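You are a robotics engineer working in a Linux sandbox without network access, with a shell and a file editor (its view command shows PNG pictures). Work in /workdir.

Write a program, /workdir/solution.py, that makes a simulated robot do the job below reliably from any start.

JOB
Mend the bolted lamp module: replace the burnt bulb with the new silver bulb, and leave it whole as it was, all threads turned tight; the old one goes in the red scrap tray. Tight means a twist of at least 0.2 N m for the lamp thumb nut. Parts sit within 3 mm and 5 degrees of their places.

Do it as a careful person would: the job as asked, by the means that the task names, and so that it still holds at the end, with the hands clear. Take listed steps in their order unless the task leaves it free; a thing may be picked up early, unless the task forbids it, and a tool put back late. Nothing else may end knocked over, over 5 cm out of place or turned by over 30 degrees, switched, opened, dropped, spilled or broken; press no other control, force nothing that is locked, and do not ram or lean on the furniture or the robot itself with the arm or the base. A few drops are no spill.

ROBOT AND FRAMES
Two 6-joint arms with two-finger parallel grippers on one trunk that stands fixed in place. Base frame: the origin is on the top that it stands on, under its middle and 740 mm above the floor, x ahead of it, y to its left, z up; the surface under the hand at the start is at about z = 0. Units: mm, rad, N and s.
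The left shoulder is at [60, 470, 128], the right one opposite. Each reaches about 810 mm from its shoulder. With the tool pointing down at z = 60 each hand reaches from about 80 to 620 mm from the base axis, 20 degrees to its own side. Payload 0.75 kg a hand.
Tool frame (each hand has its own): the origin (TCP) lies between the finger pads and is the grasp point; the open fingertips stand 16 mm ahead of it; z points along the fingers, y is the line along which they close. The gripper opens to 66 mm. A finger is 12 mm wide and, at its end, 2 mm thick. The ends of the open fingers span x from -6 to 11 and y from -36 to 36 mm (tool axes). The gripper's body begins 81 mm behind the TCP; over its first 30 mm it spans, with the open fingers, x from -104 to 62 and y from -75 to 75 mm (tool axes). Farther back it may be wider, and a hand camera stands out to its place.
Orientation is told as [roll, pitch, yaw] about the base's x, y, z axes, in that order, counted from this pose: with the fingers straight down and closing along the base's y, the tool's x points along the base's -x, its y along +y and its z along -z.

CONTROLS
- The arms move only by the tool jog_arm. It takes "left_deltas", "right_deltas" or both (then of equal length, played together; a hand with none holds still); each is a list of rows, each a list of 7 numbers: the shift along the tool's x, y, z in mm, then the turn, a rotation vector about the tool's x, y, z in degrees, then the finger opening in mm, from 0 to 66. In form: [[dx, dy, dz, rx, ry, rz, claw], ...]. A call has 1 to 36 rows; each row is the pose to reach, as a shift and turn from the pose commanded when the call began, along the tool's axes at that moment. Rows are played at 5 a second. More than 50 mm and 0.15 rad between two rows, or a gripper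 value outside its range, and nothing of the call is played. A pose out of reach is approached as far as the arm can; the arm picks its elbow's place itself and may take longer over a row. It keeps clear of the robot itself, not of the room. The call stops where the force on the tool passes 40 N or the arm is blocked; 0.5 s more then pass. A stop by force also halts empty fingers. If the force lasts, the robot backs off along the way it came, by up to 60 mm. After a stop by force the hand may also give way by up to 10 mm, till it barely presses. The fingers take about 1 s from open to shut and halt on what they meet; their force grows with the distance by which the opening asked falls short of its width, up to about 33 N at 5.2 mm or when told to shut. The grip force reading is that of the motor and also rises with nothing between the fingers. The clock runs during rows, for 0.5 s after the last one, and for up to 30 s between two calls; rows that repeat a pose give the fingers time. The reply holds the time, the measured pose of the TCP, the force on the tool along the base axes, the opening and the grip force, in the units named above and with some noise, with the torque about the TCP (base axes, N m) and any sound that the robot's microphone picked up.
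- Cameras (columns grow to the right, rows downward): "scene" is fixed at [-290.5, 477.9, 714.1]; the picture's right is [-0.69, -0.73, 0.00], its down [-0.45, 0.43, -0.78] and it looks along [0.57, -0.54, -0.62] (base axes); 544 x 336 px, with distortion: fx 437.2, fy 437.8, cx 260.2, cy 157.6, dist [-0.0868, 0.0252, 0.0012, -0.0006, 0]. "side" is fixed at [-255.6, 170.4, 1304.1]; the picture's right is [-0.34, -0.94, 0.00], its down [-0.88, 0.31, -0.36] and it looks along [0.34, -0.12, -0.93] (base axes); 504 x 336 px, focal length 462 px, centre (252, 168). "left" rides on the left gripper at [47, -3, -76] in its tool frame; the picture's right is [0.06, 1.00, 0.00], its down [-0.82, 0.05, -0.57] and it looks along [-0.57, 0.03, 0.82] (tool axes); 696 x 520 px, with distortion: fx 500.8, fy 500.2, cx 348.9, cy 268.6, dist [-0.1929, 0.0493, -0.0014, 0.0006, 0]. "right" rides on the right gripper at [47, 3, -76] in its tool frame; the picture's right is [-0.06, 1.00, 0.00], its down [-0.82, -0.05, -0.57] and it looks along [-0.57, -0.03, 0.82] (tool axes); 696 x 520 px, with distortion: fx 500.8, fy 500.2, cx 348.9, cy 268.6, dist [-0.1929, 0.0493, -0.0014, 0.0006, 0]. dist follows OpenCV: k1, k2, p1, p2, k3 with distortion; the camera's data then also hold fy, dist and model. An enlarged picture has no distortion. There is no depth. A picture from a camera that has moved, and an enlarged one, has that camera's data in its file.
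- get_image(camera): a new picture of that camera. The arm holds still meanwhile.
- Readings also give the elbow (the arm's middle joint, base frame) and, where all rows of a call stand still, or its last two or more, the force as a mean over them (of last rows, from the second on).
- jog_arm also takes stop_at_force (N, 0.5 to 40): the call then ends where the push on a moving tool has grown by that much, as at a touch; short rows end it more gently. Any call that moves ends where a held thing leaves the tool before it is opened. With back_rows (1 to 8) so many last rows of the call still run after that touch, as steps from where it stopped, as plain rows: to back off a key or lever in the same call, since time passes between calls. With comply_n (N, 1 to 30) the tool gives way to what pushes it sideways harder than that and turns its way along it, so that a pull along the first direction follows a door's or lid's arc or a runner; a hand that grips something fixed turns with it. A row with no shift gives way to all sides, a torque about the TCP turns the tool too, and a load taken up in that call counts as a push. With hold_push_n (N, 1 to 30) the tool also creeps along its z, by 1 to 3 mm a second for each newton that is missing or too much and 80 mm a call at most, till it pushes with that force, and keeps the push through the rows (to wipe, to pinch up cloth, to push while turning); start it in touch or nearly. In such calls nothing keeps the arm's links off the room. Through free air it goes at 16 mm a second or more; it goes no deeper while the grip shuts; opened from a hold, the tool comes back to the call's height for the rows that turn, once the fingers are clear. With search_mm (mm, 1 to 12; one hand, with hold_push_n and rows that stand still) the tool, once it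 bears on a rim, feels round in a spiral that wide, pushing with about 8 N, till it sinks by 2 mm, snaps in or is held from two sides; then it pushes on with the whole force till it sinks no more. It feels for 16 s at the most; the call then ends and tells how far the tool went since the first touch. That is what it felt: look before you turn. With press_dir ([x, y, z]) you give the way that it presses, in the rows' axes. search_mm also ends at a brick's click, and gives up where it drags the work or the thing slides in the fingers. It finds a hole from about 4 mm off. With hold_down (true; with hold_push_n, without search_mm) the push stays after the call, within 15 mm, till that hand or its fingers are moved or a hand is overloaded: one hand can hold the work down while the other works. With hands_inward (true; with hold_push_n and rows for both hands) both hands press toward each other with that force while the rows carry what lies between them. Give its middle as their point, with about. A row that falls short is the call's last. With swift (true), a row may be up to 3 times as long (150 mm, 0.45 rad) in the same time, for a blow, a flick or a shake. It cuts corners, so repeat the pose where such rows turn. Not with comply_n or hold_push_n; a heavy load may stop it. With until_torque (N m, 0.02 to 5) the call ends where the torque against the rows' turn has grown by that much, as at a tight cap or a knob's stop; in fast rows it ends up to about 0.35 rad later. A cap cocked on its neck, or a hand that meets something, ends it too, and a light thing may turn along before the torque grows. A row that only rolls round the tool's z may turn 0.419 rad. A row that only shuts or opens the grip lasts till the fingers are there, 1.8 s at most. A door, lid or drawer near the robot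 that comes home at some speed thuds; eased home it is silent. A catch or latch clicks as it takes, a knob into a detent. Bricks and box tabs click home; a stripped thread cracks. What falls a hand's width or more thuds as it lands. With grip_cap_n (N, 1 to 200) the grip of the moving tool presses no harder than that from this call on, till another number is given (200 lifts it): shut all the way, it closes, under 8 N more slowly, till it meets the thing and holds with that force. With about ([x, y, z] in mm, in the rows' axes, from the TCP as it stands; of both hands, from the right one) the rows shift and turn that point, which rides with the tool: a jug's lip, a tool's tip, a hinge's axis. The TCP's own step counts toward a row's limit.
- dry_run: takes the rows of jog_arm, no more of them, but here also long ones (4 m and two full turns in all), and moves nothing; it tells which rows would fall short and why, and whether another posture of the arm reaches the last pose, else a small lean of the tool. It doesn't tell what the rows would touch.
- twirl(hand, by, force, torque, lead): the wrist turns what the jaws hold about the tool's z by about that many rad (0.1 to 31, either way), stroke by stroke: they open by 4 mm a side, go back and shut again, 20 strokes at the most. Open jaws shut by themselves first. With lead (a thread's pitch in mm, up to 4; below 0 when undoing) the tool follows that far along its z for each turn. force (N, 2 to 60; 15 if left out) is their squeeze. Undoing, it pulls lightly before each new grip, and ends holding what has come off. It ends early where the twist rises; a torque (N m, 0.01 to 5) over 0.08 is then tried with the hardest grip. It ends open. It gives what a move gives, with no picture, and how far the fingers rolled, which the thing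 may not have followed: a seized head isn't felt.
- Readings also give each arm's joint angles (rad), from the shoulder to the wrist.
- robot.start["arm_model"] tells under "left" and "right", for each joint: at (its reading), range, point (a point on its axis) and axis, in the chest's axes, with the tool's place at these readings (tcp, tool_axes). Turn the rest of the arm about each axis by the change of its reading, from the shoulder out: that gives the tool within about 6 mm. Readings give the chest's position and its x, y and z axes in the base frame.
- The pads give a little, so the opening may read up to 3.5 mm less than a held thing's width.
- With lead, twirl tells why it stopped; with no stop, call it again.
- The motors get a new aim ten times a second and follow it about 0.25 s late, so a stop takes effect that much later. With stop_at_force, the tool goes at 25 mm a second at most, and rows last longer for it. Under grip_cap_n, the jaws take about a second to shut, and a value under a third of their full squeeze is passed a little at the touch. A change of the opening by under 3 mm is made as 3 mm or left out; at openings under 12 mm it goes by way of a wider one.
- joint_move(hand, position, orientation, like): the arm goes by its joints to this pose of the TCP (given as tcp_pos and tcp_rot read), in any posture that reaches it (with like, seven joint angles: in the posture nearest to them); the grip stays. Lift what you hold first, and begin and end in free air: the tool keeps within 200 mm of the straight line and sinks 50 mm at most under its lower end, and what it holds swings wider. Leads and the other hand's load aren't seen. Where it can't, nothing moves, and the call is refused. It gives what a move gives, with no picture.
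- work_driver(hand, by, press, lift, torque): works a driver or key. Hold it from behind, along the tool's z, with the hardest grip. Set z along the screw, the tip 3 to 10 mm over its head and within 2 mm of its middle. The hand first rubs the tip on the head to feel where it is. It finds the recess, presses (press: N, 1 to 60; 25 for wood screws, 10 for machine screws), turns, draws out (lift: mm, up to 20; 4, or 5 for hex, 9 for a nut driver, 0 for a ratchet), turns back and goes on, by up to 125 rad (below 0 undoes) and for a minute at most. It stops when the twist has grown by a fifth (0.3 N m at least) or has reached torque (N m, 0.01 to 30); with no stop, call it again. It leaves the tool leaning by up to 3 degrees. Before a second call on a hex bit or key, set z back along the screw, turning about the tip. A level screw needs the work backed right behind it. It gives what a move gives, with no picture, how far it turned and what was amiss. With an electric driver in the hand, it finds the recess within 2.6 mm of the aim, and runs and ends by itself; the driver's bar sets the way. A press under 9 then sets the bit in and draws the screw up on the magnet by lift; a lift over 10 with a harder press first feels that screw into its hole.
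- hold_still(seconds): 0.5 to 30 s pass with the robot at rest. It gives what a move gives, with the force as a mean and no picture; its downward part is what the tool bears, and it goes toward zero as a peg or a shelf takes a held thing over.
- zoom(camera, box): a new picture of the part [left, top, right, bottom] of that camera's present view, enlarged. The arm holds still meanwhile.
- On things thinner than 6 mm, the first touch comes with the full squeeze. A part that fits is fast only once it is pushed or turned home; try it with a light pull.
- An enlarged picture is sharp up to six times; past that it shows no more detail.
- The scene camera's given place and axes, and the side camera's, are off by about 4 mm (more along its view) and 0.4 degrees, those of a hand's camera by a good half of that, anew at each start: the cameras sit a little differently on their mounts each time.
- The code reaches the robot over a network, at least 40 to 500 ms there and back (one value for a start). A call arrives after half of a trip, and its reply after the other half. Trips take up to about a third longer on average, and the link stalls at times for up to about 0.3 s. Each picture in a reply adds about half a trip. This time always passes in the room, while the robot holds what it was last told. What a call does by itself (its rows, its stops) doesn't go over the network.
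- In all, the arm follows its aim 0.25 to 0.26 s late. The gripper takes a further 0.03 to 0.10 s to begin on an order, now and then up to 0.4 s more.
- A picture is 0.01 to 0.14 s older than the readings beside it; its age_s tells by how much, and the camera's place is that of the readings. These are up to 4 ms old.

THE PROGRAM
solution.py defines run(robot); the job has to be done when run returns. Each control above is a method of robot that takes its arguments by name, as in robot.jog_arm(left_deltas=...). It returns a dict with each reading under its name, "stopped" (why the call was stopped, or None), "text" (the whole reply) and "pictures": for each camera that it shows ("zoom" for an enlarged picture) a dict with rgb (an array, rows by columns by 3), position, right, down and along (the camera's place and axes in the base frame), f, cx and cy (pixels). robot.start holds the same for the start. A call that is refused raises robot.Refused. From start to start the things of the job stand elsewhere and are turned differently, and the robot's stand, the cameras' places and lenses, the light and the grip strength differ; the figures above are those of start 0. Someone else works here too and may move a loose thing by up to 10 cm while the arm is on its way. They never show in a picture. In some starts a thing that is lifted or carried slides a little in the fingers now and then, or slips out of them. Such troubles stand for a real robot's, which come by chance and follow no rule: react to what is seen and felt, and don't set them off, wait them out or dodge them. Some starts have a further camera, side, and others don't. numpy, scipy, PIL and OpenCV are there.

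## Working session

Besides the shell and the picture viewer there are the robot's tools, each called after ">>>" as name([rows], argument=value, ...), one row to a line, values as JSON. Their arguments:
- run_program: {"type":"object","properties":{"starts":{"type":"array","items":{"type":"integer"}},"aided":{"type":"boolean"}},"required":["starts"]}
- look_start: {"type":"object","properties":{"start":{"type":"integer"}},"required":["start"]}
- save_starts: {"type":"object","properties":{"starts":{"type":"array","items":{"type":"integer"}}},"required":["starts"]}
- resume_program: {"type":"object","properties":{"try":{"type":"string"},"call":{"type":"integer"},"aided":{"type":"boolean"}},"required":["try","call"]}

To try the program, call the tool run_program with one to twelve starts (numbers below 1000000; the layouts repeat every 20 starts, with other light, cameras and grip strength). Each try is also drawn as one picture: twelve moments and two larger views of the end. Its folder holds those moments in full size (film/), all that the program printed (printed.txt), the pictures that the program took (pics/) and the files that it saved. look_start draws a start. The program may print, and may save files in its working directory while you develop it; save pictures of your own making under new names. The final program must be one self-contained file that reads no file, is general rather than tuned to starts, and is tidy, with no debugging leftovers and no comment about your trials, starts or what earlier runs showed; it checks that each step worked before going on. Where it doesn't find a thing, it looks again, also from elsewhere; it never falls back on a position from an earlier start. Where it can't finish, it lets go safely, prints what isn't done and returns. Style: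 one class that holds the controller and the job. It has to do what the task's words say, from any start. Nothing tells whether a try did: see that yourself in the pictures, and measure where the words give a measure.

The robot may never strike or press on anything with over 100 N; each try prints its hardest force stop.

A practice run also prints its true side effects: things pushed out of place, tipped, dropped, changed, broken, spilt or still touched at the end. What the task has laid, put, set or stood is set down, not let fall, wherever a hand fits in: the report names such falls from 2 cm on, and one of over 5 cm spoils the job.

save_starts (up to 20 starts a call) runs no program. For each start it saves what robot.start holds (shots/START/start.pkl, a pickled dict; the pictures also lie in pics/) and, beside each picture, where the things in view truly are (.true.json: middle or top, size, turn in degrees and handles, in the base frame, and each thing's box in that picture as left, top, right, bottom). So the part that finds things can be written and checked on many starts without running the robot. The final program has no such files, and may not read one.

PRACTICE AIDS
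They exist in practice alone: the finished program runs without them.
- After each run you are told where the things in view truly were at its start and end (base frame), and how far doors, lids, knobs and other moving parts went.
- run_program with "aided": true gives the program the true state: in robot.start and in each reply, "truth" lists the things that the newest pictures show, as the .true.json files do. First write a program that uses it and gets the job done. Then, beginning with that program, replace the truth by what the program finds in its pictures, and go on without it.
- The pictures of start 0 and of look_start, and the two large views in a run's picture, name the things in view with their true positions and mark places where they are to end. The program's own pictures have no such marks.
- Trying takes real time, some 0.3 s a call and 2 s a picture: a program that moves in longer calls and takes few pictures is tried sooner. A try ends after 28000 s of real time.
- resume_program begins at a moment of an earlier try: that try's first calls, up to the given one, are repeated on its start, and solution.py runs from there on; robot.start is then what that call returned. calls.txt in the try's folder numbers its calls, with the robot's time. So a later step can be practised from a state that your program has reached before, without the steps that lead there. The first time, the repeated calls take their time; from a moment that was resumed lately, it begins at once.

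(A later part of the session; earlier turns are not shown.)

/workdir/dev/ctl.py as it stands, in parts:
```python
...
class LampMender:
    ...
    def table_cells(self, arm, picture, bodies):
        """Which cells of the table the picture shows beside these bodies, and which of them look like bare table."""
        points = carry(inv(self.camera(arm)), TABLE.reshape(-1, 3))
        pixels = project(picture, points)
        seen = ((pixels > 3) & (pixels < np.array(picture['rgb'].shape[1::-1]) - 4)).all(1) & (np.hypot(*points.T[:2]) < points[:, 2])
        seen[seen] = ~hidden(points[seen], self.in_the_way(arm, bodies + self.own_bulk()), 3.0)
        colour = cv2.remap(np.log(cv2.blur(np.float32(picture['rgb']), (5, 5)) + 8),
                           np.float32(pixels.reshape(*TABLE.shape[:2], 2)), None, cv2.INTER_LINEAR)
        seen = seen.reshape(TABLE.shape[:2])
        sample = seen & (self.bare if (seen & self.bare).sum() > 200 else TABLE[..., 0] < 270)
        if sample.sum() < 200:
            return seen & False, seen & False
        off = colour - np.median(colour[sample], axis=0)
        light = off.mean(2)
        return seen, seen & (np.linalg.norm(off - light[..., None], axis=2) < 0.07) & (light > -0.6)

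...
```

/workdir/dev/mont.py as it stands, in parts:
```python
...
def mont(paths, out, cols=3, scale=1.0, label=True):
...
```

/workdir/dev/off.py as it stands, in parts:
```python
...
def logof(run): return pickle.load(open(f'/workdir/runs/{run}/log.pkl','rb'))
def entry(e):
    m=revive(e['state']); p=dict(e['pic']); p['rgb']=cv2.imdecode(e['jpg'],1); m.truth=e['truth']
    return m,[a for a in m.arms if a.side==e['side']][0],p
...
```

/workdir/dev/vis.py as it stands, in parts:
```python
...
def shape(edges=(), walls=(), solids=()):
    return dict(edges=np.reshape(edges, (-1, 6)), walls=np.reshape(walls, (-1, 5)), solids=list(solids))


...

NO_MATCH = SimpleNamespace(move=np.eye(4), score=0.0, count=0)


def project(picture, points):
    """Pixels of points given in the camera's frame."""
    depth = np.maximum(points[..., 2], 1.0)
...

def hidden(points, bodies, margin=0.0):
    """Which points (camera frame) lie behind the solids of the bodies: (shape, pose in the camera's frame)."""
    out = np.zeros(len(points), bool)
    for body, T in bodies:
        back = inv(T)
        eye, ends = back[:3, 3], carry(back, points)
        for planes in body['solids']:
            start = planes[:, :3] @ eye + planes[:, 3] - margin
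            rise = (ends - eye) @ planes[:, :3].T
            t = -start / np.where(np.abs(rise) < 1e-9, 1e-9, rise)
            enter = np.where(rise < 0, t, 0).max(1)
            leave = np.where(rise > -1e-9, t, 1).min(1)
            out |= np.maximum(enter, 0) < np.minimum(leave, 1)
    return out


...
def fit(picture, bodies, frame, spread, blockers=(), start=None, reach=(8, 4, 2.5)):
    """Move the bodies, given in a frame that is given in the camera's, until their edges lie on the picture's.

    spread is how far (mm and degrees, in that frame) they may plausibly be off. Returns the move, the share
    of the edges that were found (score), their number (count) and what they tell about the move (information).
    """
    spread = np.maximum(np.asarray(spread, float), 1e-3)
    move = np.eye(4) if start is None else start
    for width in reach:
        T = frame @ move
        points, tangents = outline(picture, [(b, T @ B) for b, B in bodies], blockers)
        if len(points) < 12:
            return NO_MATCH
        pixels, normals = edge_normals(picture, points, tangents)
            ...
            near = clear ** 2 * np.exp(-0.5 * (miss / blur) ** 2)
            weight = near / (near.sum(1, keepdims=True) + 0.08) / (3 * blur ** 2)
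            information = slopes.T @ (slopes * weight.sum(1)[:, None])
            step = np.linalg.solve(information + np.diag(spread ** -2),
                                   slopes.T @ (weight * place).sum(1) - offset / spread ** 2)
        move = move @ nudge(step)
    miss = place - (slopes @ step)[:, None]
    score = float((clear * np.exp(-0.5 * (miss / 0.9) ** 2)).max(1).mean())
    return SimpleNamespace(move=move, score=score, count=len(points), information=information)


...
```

```bash
cd /workdir; cat dev/devlib.py dev/chaos.py dev/e16.py dev/e18.py dev/e19.py dev/off.py dev/sm.py dev/rc.sh dev/t3.py
```

```text
import pickle, time as _time
np.set_printoptions(precision=2, suppress=True, linewidth=200)
M=LampMender
import builtins,traceback
_OUT=[]
def print(*a,**k):
    if not _OUT: _OUT.append(open('out.txt','w'))
    builtins.print(*a,file=_OUT[0],flush=True)
LOG=[]
def wrap(name,after=None,before=None):
    f=getattr(M,name)
    def g(self,*a,**k):
        s=before(self,*a,**k) if before else None
        r=f(self,*a,**k)
        if after: after(self,r,s,*a,**k)
        return r
    setattr(M,name,g)
def true_of(m,part):
    key={'thumb nut':'thumb nut','new bulb':'new silver','scrap tray':'scrap tray'}.get(part.name,part.name)
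    ts=[t for t in getattr(m,'truth',[]) if key in t['name'] and 'centre' in t]
    if not ts: return ''
    P=part.pose if all(a.held is not part for a in m.arms) else [m.tool(a)@a.hold for a in m.arms if a.held is part][0]
    c=carry(P,(0,0,(part.height-2*(part.body is BULB))/2)); t=min(ts,key=lambda t:np.linalg.norm(t['centre']-c))
    return f"mine {c.round(1)} yaw {yaw_of(P):.0f} lean {lean_of(P):.1f} true {t['centre']} {t['yaw']} {t['tilt']}"
def _call(m,r,s,name,**k):
    m.ncalls=getattr(m,'ncalls',0)+1
    if name=='get_image':
        m.truth=r.get('truth',[]); m.npic=getattr(m,'npic',-1)+1
        arm=[a for a in m.arms if a.side==k['camera']]
        if arm:
            a=arm[0]; p=r['pictures'][k['camera']]
            LOG.append(dict(call=m.ncalls,pic={q:v for q,v in p.items() if q in('f','fy','cx','cy','dist')},jpg=cv2.imencode('.png',p['rgb'])[1],side=a.side,state=state(m),truth=m.truth))
    if r.get('stopped'): print(f'   !! call {m.ncalls} stopped:',r['stopped'])
    for l in r.get('text','').split('\n'):
        if 'sound' in l or 'microphone' in l or 'heard' in l: print(f'   !! call {m.ncalls}',l)
BODIES=dict(NUT=NUT,SHIELD=SHIELD,SLEEVE=SLEEVE,CLAMP=CLAMP,BULB=BULB,TRAY=TRAY,BASE=BASE,POST=POST,ARM_BASE=ARM_BASE)
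class P(pickle.Pickler):
    def persistent_id(self,o):
        for k,v in BODIES.items():
            if o is v: return k
class U(pickle.Unpickler):
    def persistent_load(self,k): return BODIES[k]
def state(m):
    import io
    st={k:v for k,v in m.__dict__.items() if k!='robot'}; st['reading']={k:v for k,v in m.reading.items() if k not in('pictures',)}
    b=io.BytesIO(); P(b).dump(st); return b.getvalue()
def revive(b,robot=None):
    import io
    m=M.__new__(M); m.__dict__.update(U(io.BytesIO(b)).load()); m.robot=robot; return m
def ck(m,name):
    open(f'ck_{m.ncalls}.pkl','wb').write(state(m)); print('== checkpoint',name,'call',m.ncalls,'t',m.reading['time'])
def resume(robot,run,call): return revive(open(f'/workdir/runs/{run}/ck_{call}.pkl','rb').read(),robot)
def save_log(): pickle.dump(LOG,open('log.pkl','wb')); pickle.dump(JL,open('jl.pkl','wb'))
wrap('call',_call)
LAST=[]
_search=search
def search(*a,**k):
    r=_search(*a,**k); LAST.append(r); del LAST[:-4]; return r
fm=lambda r: f'{r.score:.2f}/{r.count}'
wrap('see_module',lambda m,r,s,arm,p: print(f'  [{len(LOG)-1}] module {fm(LAST[-1])}',difference(s,m.tool(arm)) if r else 'no'),lambda m,arm,p:m.tool(arm))
wrap('see_hold',lambda m,r,s,arm,p: print(f'  [{len(LOG)-1}] hold {fm(LAST[-2])} wide {fm(LAST[-1])}',difference(s,arm.hold),true_of(m,arm.held)),lambda m,arm,p:arm.hold)
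wrap('locate',lambda m,r,s,arm,p,part,*a,**k: print(f'  [{len(LOG)-1}] locate {part.name} {bool(r)} {fm(LAST[-1])}',difference(s,part.pose),true_of(m,part)),lambda m,arm,p,part,*a,**k:part.pose)
wrap('spot',lambda m,r,s,arm,p,bodies,reach,*a: print(f'  [{len(LOG)-1}] spot r{reach} {r[0]:.2f}',None if r[1] is None else unnudge(r[1]),f'{_time.process_time()-s:.1f}s'),lambda *a:_time.process_time())
wrap('settle',lambda m,r,s,arm,goal,*a: print(f'  settle {m.ncalls-s}',difference(m.tool(arm),goal)) if a and a[0]<1 else None,lambda m,*a:m.ncalls)
wrap('glide',lambda m,r,s,arm,*g,**k: print('  touch',difference(m.tool(arm),g[-1]),m.reading[arm.side+'_contact_force']) if k.get('touching') else None)
for _n in ('put_aside','scrap','install','screw_down','make_tight'):
    wrap(_n,None,lambda m,part,_n=_n: ck(m,_n+' '+part.name))
wrap('reach_round',None,lambda m,arm,part,hold: print(' reach',arm.side,part.name,stance(footing(part)@inv(hold)),'pitch',round(180-lean_of(hold))))
wrap('set_down',None,lambda m,arm,place: print(' set_down',place[:3,3],'lean',round(lean_of(place)),stance(place@inv(arm.hold))))
wrap('insert',None,lambda m,arm,seat: ck(m,'insert'))
wrap('plan',lambda m,r,s,*a: print(f'  plan {_time.process_time()-s:.1f}s',r and r[0].side),lambda *a:_time.process_time())
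wrap('free_place',lambda m,r,s,*a: print(f'  free_place {_time.process_time()-s:.1f}s',unnudge(r)),lambda *a:_time.process_time())
wrap('sightings',lambda m,r,s,*a: print(f'  [{len(LOG)-1}] sightings {_time.process_time()-s:.1f}s',*[f'{c:.1f} {T[:3,3].round()} lean {lean_of(T):.0f};' for c,T in r[:4]]),lambda *a:_time.process_time())
Setback.__init__=lambda self,text:(print('   !! SETBACK',text),Exception.__init__(self,text))[1]
wrap('twist',lambda m,r,s,arm: print(f'  twist {r} yaw {yaw_of(m.tool(arm)):.1f} lag {yaw_of(m.forward(arm,arm.q)[0])-yaw_of(arm.aim):.2f}',m.tool(arm)[:3,3],arm.gap,m.reading[arm.side+'_grasp_force']))
wrap('hunt',None,lambda m,part: ck(m,'RECOVER '+part.name))
JL=[]
def _gl_after(m,r,s,arm,*g,**k):
    q=m.joints_for(arm,g[-1],arm.q)
    if q is not None: JL.append(dict(side=arm.side,q0=s,want=q,got=arm.q.copy(),k=k,n=len(g),call=m.ncalls))
wrap('glide',_gl_after,lambda m,arm,*g,**k:arm.q.copy())
def guarded(f):
    def run(robot):
        try: f(robot)
        except Exception as e:
            print(traceback.format_exc()); builtins.print('EXC',type(e).__name__,str(e)[:100])
        finally: save_log()
    return run
def go_on(robot,run,call,name,part,last=None):
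    m=resume(robot,run,call)
    for t in m.things:
        if not hasattr(t,'ledges'): t.ledges=(30,) if t.body is BULB else STUD_LEDGES[:1] if t.body is NUT else STUD_LEDGES
    st=m.steps(); k0=m.step_number
    for k in range(k0,last or len(st)):
        m.step_number=k; m.see_through(st[k][1],st[k][2])
    print('DONE',m.reading['time'],m.ncalls)
    return m
RNG=np.random.default_rng(0); CHAOS=dict(p=0.5,done=set(),once=True)
_cross=M.cross
def cross(self,arm,goal):
    part=arm.held
    far=np.linalg.norm(goal[:2,3]-self.tool(arm)[:2,3])
    if part and far>60 and id(part) not in CHAOS['done'] and RNG.random()<CHAOS['p']:
        CHAOS['done'].add(id(part))
        a,b=stance(self.tool(arm)),stance(goal); u=RNG.uniform(0.1,0.9)
        _cross(self,arm,aloft(from_stance(a+(b-a)*u),part,arm.hold))
        d=(b-a)[:3]*(1,1,0); d=d/np.linalg.norm(d)
        arm.held=None
        self.play_rows(arm,[shifted(arm.aim,d*k*15) for k in (1,2,3)],[part.width+10]*3)
        part.pose=self.tool(arm)@arm.hold
        self.play_rows(arm,[arm.aim]*3,[0]*3)
        print('   !! CHAOS drop',part.name,part.pose[:3,3])
        self.miss(part)
    _cross(self,arm,goal)
M.cross=cross
@guarded
def run(robot):
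    m=LampMender(robot)
    m.mend()
    print('DONE',m.reading['time'],m.ncalls)
@guarded
def run(robot):
    go_on(robot,'022_start2',287,0,0,13)
@guarded
def run(robot):
    global RNG
    RNG=np.random.default_rng(int(abs(robot.start['left_tcp_pos'][0])*10))
    m=LampMender(robot)
    st=m.steps()
    for k in range(14):
        m.step_number=k; m.see_through(st[k][1],st[k][2])
    print('DONE',m.reading['time'],m.ncalls)
# offline access to a run's log with the present code
import sys,os,pickle; sys.path.insert(0,'/workdir/dev')
src=''.join(l for f in('vis','models','ctl','devlib') for l in open(f'/workdir/dev/{f}.py') if not l.startswith(('from vis','from models','from ctl')))
exec(compile(src,'sol','exec'),globals())
_OUT.append(sys.stdout)
from mont import mont
def logof(run): return pickle.load(open(f'/workdir/runs/{run}/log.pkl','rb'))
def entry(e):
    m=revive(e['state']); p=dict(e['pic']); p['rgb']=cv2.imdecode(e['jpg'],1); m.truth=e['truth']
    return m,[a for a in m.arms if a.side==e['side']][0],p
def overlay(p,bodies,blockers=(),s=1,im=None,col=(0,0,255)):
    if im is None: im=cv2.resize(p['rgb'][:,:,::-1],None,fx=s,fy=s,interpolation=cv2.INTER_CUBIC)
    if bodies:
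      for u,v in project(p,outline(p,bodies,blockers)[0]): cv2.circle(im,(int(round(((u+.5)*s-.5)*8)),int(round(((v+.5)*s-.5)*8))),6,col,-1,cv2.LINE_AA,3)
    return im
def belief(m,arm,p,s=1):
    b=m.in_the_way(arm,m.scenery()); return overlay(p,b[1:],b[:1],s)
# anomalies in the dev logs of runs
import sys,re,glob,numpy as np
for pat in sys.argv[1:]:
  for d in sorted(glob.glob(f'/workdir/runs/{pat}*')):
    L=open(d+'/out.txt').read().split('\n'); print('#####',d.split('/')[-1]); step=''; tw=[]; out=[]
    def vec(l,k=0):
        v=re.findall(r'\[([-\d. e+]+)\]',l); v=[x for x in v if ' ' in x.strip()]
        return np.array(v[k].split(),float) if len(v)>k else np.zeros(6)
    ins=0
    for l in L:
        show=False
        if l.startswith('=='):
            if tw and 'make_tight' in step: out.append('   tw '+' '.join(tw[-7:]))
            tw=[]
            if 'insert' not in l: step=l[14:]
            show='RECOVER' in l
        elif l.startswith('  twist'): tw.append(l.split()[1])
        elif ' hold ' in l:
            v=vec(l); sc=float(l.split()[2].split('/')[0]); show=np.abs(v[:3]).max()>2 or np.abs(v[3:]).max()>2 or sc<0.45
        elif ' locate ' in l:
            v=vec(l); sc=float(re.search(r'(True|False) ([\d.]+)',l).group(2)); show='False' in l or np.abs(v[:3]).max()>3 or sc<0.48
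        elif ' module ' in l and not l.endswith('no'):
            v=vec(l); show=np.abs(v[:3]).max()>3 and bool(step)
        elif l.startswith('  touch'):
            v=vec(l); show=v[2]<-3
        elif l.startswith('  settle'):
            v=vec(l); show=np.hypot(*v[:2])>1
        elif '!!' in l: show='torque grew' not in l or 'put_aside' in step
        elif l.startswith(('DONE','Trace','<run','  File','Trouble','Astray','NOT')) or 'Error' in l:
            if tw: out.append('   tw '+' '.join(tw[-7:])); tw=[]
            show=True
        if show: out.append(f'{step.split(" t ")[0][:32]:32s}|'+re.sub(r' +',' ',l)[:170])
    print('\n'.join(out[:int(__import__('os').environ.get('N',30))]))
#!/bin/bash
# the log of a run from its first drop on
awk '/CHAOS|left the tool|RECOVER/{f=1} f' /workdir/runs/$1/out.txt | grep -v -E "module [01]|twist|torque grew|plan 0.0|^ *File|^    [a-z^~]|checkpoint put|  touch|^ *[~^]+$" | sed 's/  */ /g; s/\[ /[/g' | cut -c1-${W:-180} | sed -n "${2:-1},${3:-30}p"
from off import *
L=logof(sys.argv[1]); ims=[]
for i in map(int,sys.argv[2:]):
    m,a,p=entry(L[i]); ims.append(p['rgb'][:,:,::-1].copy())
mont(ims,'/workdir/view/m.png',min(3,len(ims)),1 if len(ims)<3 else .8)
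```

```bash
cd /workdir/dev; cat mont.py; python3 - <<'E'
from off import *
ims=[]
for run,i in (('024_start12',22),('024_start12',50),('024_start4',15),('022_start18',45),('022_start8',63),('024_start11',18)):
    L=logof(run); m,a,p=entry(L[i]); ims.append(p['rgb'][:,:,::-1].copy())
mont(ims,'/workdir/view/m.png',3,.8)
E
```

```text
import sys, cv2, numpy as np
def mont(paths, out, cols=3, scale=1.0, label=True):
    ims=[cv2.imread(p) if isinstance(p,str) else p for p in paths]
    ims=[cv2.resize(i,None,fx=scale,fy=scale,interpolation=cv2.INTER_AREA if scale<1 else cv2.INTER_CUBIC) for i in ims]
    h=max(i.shape[0] for i in ims); w=max(i.shape[1] for i in ims)
    o=[]
    for p,i in zip(paths,ims):
        i=cv2.copyMakeBorder(i,0,h-i.shape[0],0,w-i.shape[1],cv2.BORDER_CONSTANT)
        if label and isinstance(p,str): cv2.putText(i,p.split('/')[-1][:-4],(4,16),0,0.5,(0,255,255),1)
        o.append(i)
    while len(o)%cols: o.append(np.zeros_like(o[0]))
    cv2.imwrite(out,np.vstack([np.hstack(o[k:k+cols]) for k in range(0,len(o),cols)]))
if __name__=='__main__':
    mont(sys.argv[4:],sys.argv[1],int(sys.argv[2]),float(sys.argv[3]))
```

View /workdir/view/m.png

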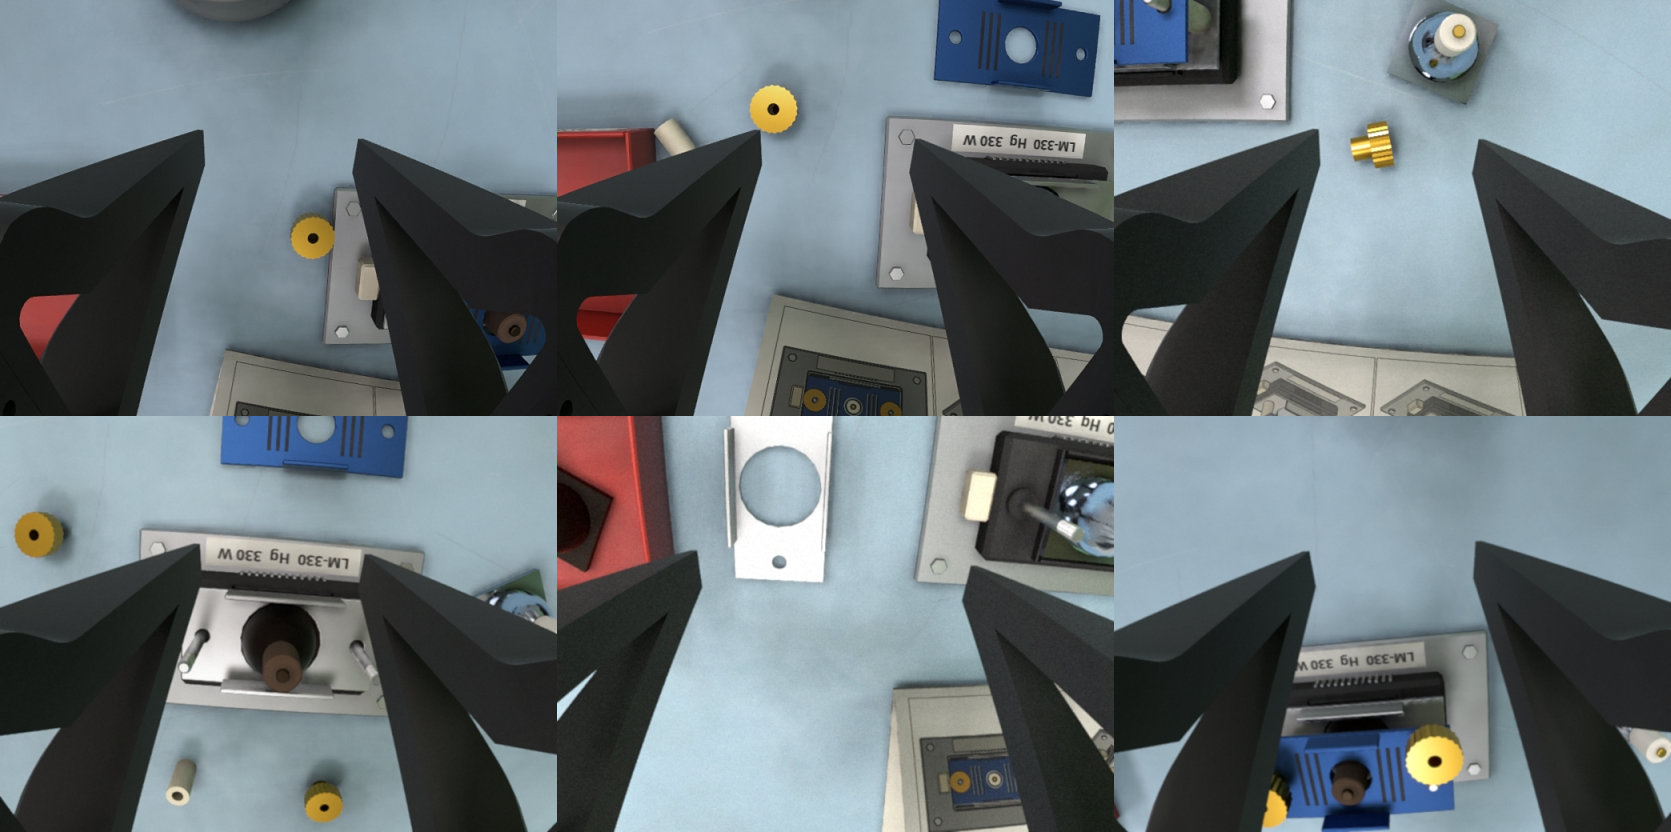

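```bash
cd /workdir/dev; cp ctl.py old/ctl_024.py; cp vis.py old/vis_024.py; python3 - <<'E'
import re
v=open('vis.py').read()
v=v.replace("""NO_MATCH = SimpleNamespace(move=np.eye(4), score=0.0, count=0)
""","""NO_MATCH = SimpleNamespace(move=np.eye(4), score=0.0, count=0)
RAY_STEP = 0.008
RAYS = np.stack(np.meshgrid(np.arange(-0.76, 0.76, RAY_STEP), np.arange(-0.56, 0.54, RAY_STEP), 1.0), -1)[:, :, 0]
TINTS = 100                             # the bins along each side of a table of tints
""")
v=v.replace("""def hidden(points, bodies, margin=0.0):""","""def within(picture, points):
    \"\"\"Which points (camera frame) fall inside the picture.\"\"\"
    pixels = project(picture, points)
    return (((pixels > 4) & (pixels < np.array(picture['rgb'].shape[1::-1]) - 5)).all(-1)
            & (points[..., 2] > 0) & (np.hypot(points[..., 0], points[..., 1]) < 1.2 * points[..., 2]))


def colours(picture, points):
    \"\"\"The colours that the picture shows at these points (camera frame).\"\"\"
    if 'smooth' not in picture:
        picture['smooth'] = cv2.blur(np.float32(picture['rgb']), (5, 5)) + 8
    cell = np.clip(np.rint(project(picture, points)), 0, np.array(picture['rgb'].shape[1::-1]) - 1).astype(int)
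    return picture['smooth'][cell[..., 1], cell[..., 0]]


def tints(picture, points):
    \"\"\"The shares of red and blue at these points, with the table's colour taken for white, as indices of bins.\"\"\"
    colour = colours(picture, points) / picture['table']
    return tuple((TINTS * colour[..., k] / colour.sum(-1)).astype(int) for k in (0, 2))


def hidden(points, bodies, margin=0.0):""")
v=v.replace("""    pixels = project(picture, points)
    length = np.linalg.norm(project(picture, points + tangents) - pixels, axis=1)
    rows, columns = picture['rgb'].shape[:2]
    keep = ((points[:, 2] > 20) & (pixels > 4).all(1) & (pixels < (columns - 5, rows - 5)).all(1)
            & (length * points[:, 2] > 0.25 * picture['f']))
""","""    length = np.linalg.norm(project(picture, points + tangents) - project(picture, points), axis=1)
    keep = (points[:, 2] > 20) & within(picture, points) & (length * points[:, 2] > 0.25 * picture['f'])
""")
v=v.replace("""    of the edges that were found (score), their number (count) and what they tell about the move (information).
""","""    of the edges that were found (score), their number (count), what they tell about the move (information)
    and some points that lie within them (inner).
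""")
v=v.replace("""count=len(points), information=information)""","""count=len(points), information=information,
                           inner=0.7 * points + 0.3 * points.mean(0))""")
open('vis.py','w').write(v)
E
grep -n "in_the_way\|self.camera(" ctl.py
```

```text
333:    def in_the_way(self, arm, bodies):
335:        view = inv(self.camera(arm))
356:        frame = inv(self.camera(arm)) @ self.module
359:                           self.in_the_way(arm, self.scenery()[1:]), tries=2)
362:                           (40, 40, 20, 5, 5, 5), self.in_the_way(arm, []), slack=4, tries=6)
375:        part, blockers = arm.held, self.in_the_way(arm, self.scenery())
399:        match = search(picture, bodies, inv(self.camera(arm)) @ frame, moves, spread, self.in_the_way(arm, self.scenery(part)), tries=3)
419:        points = carry(inv(self.camera(arm)), TABLE.reshape(-1, 3))
422:        seen[seen] = ~hidden(points[seen], self.in_the_way(arm, bodies + self.own_bulk()), 3.0)
446:        view, blockers, best = inv(self.camera(arm)), self.in_the_way(arm, others), (0.0, None)
472:                            picture, self.whole_module(), inv(self.camera(arm)) @ T, np.ones(6), self.in_the_way(arm, [])).score)
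531:        view, others = inv(self.camera(arm)), self.scenery(part)
532:        blockers, found = self.in_the_way(arm, others), []
```

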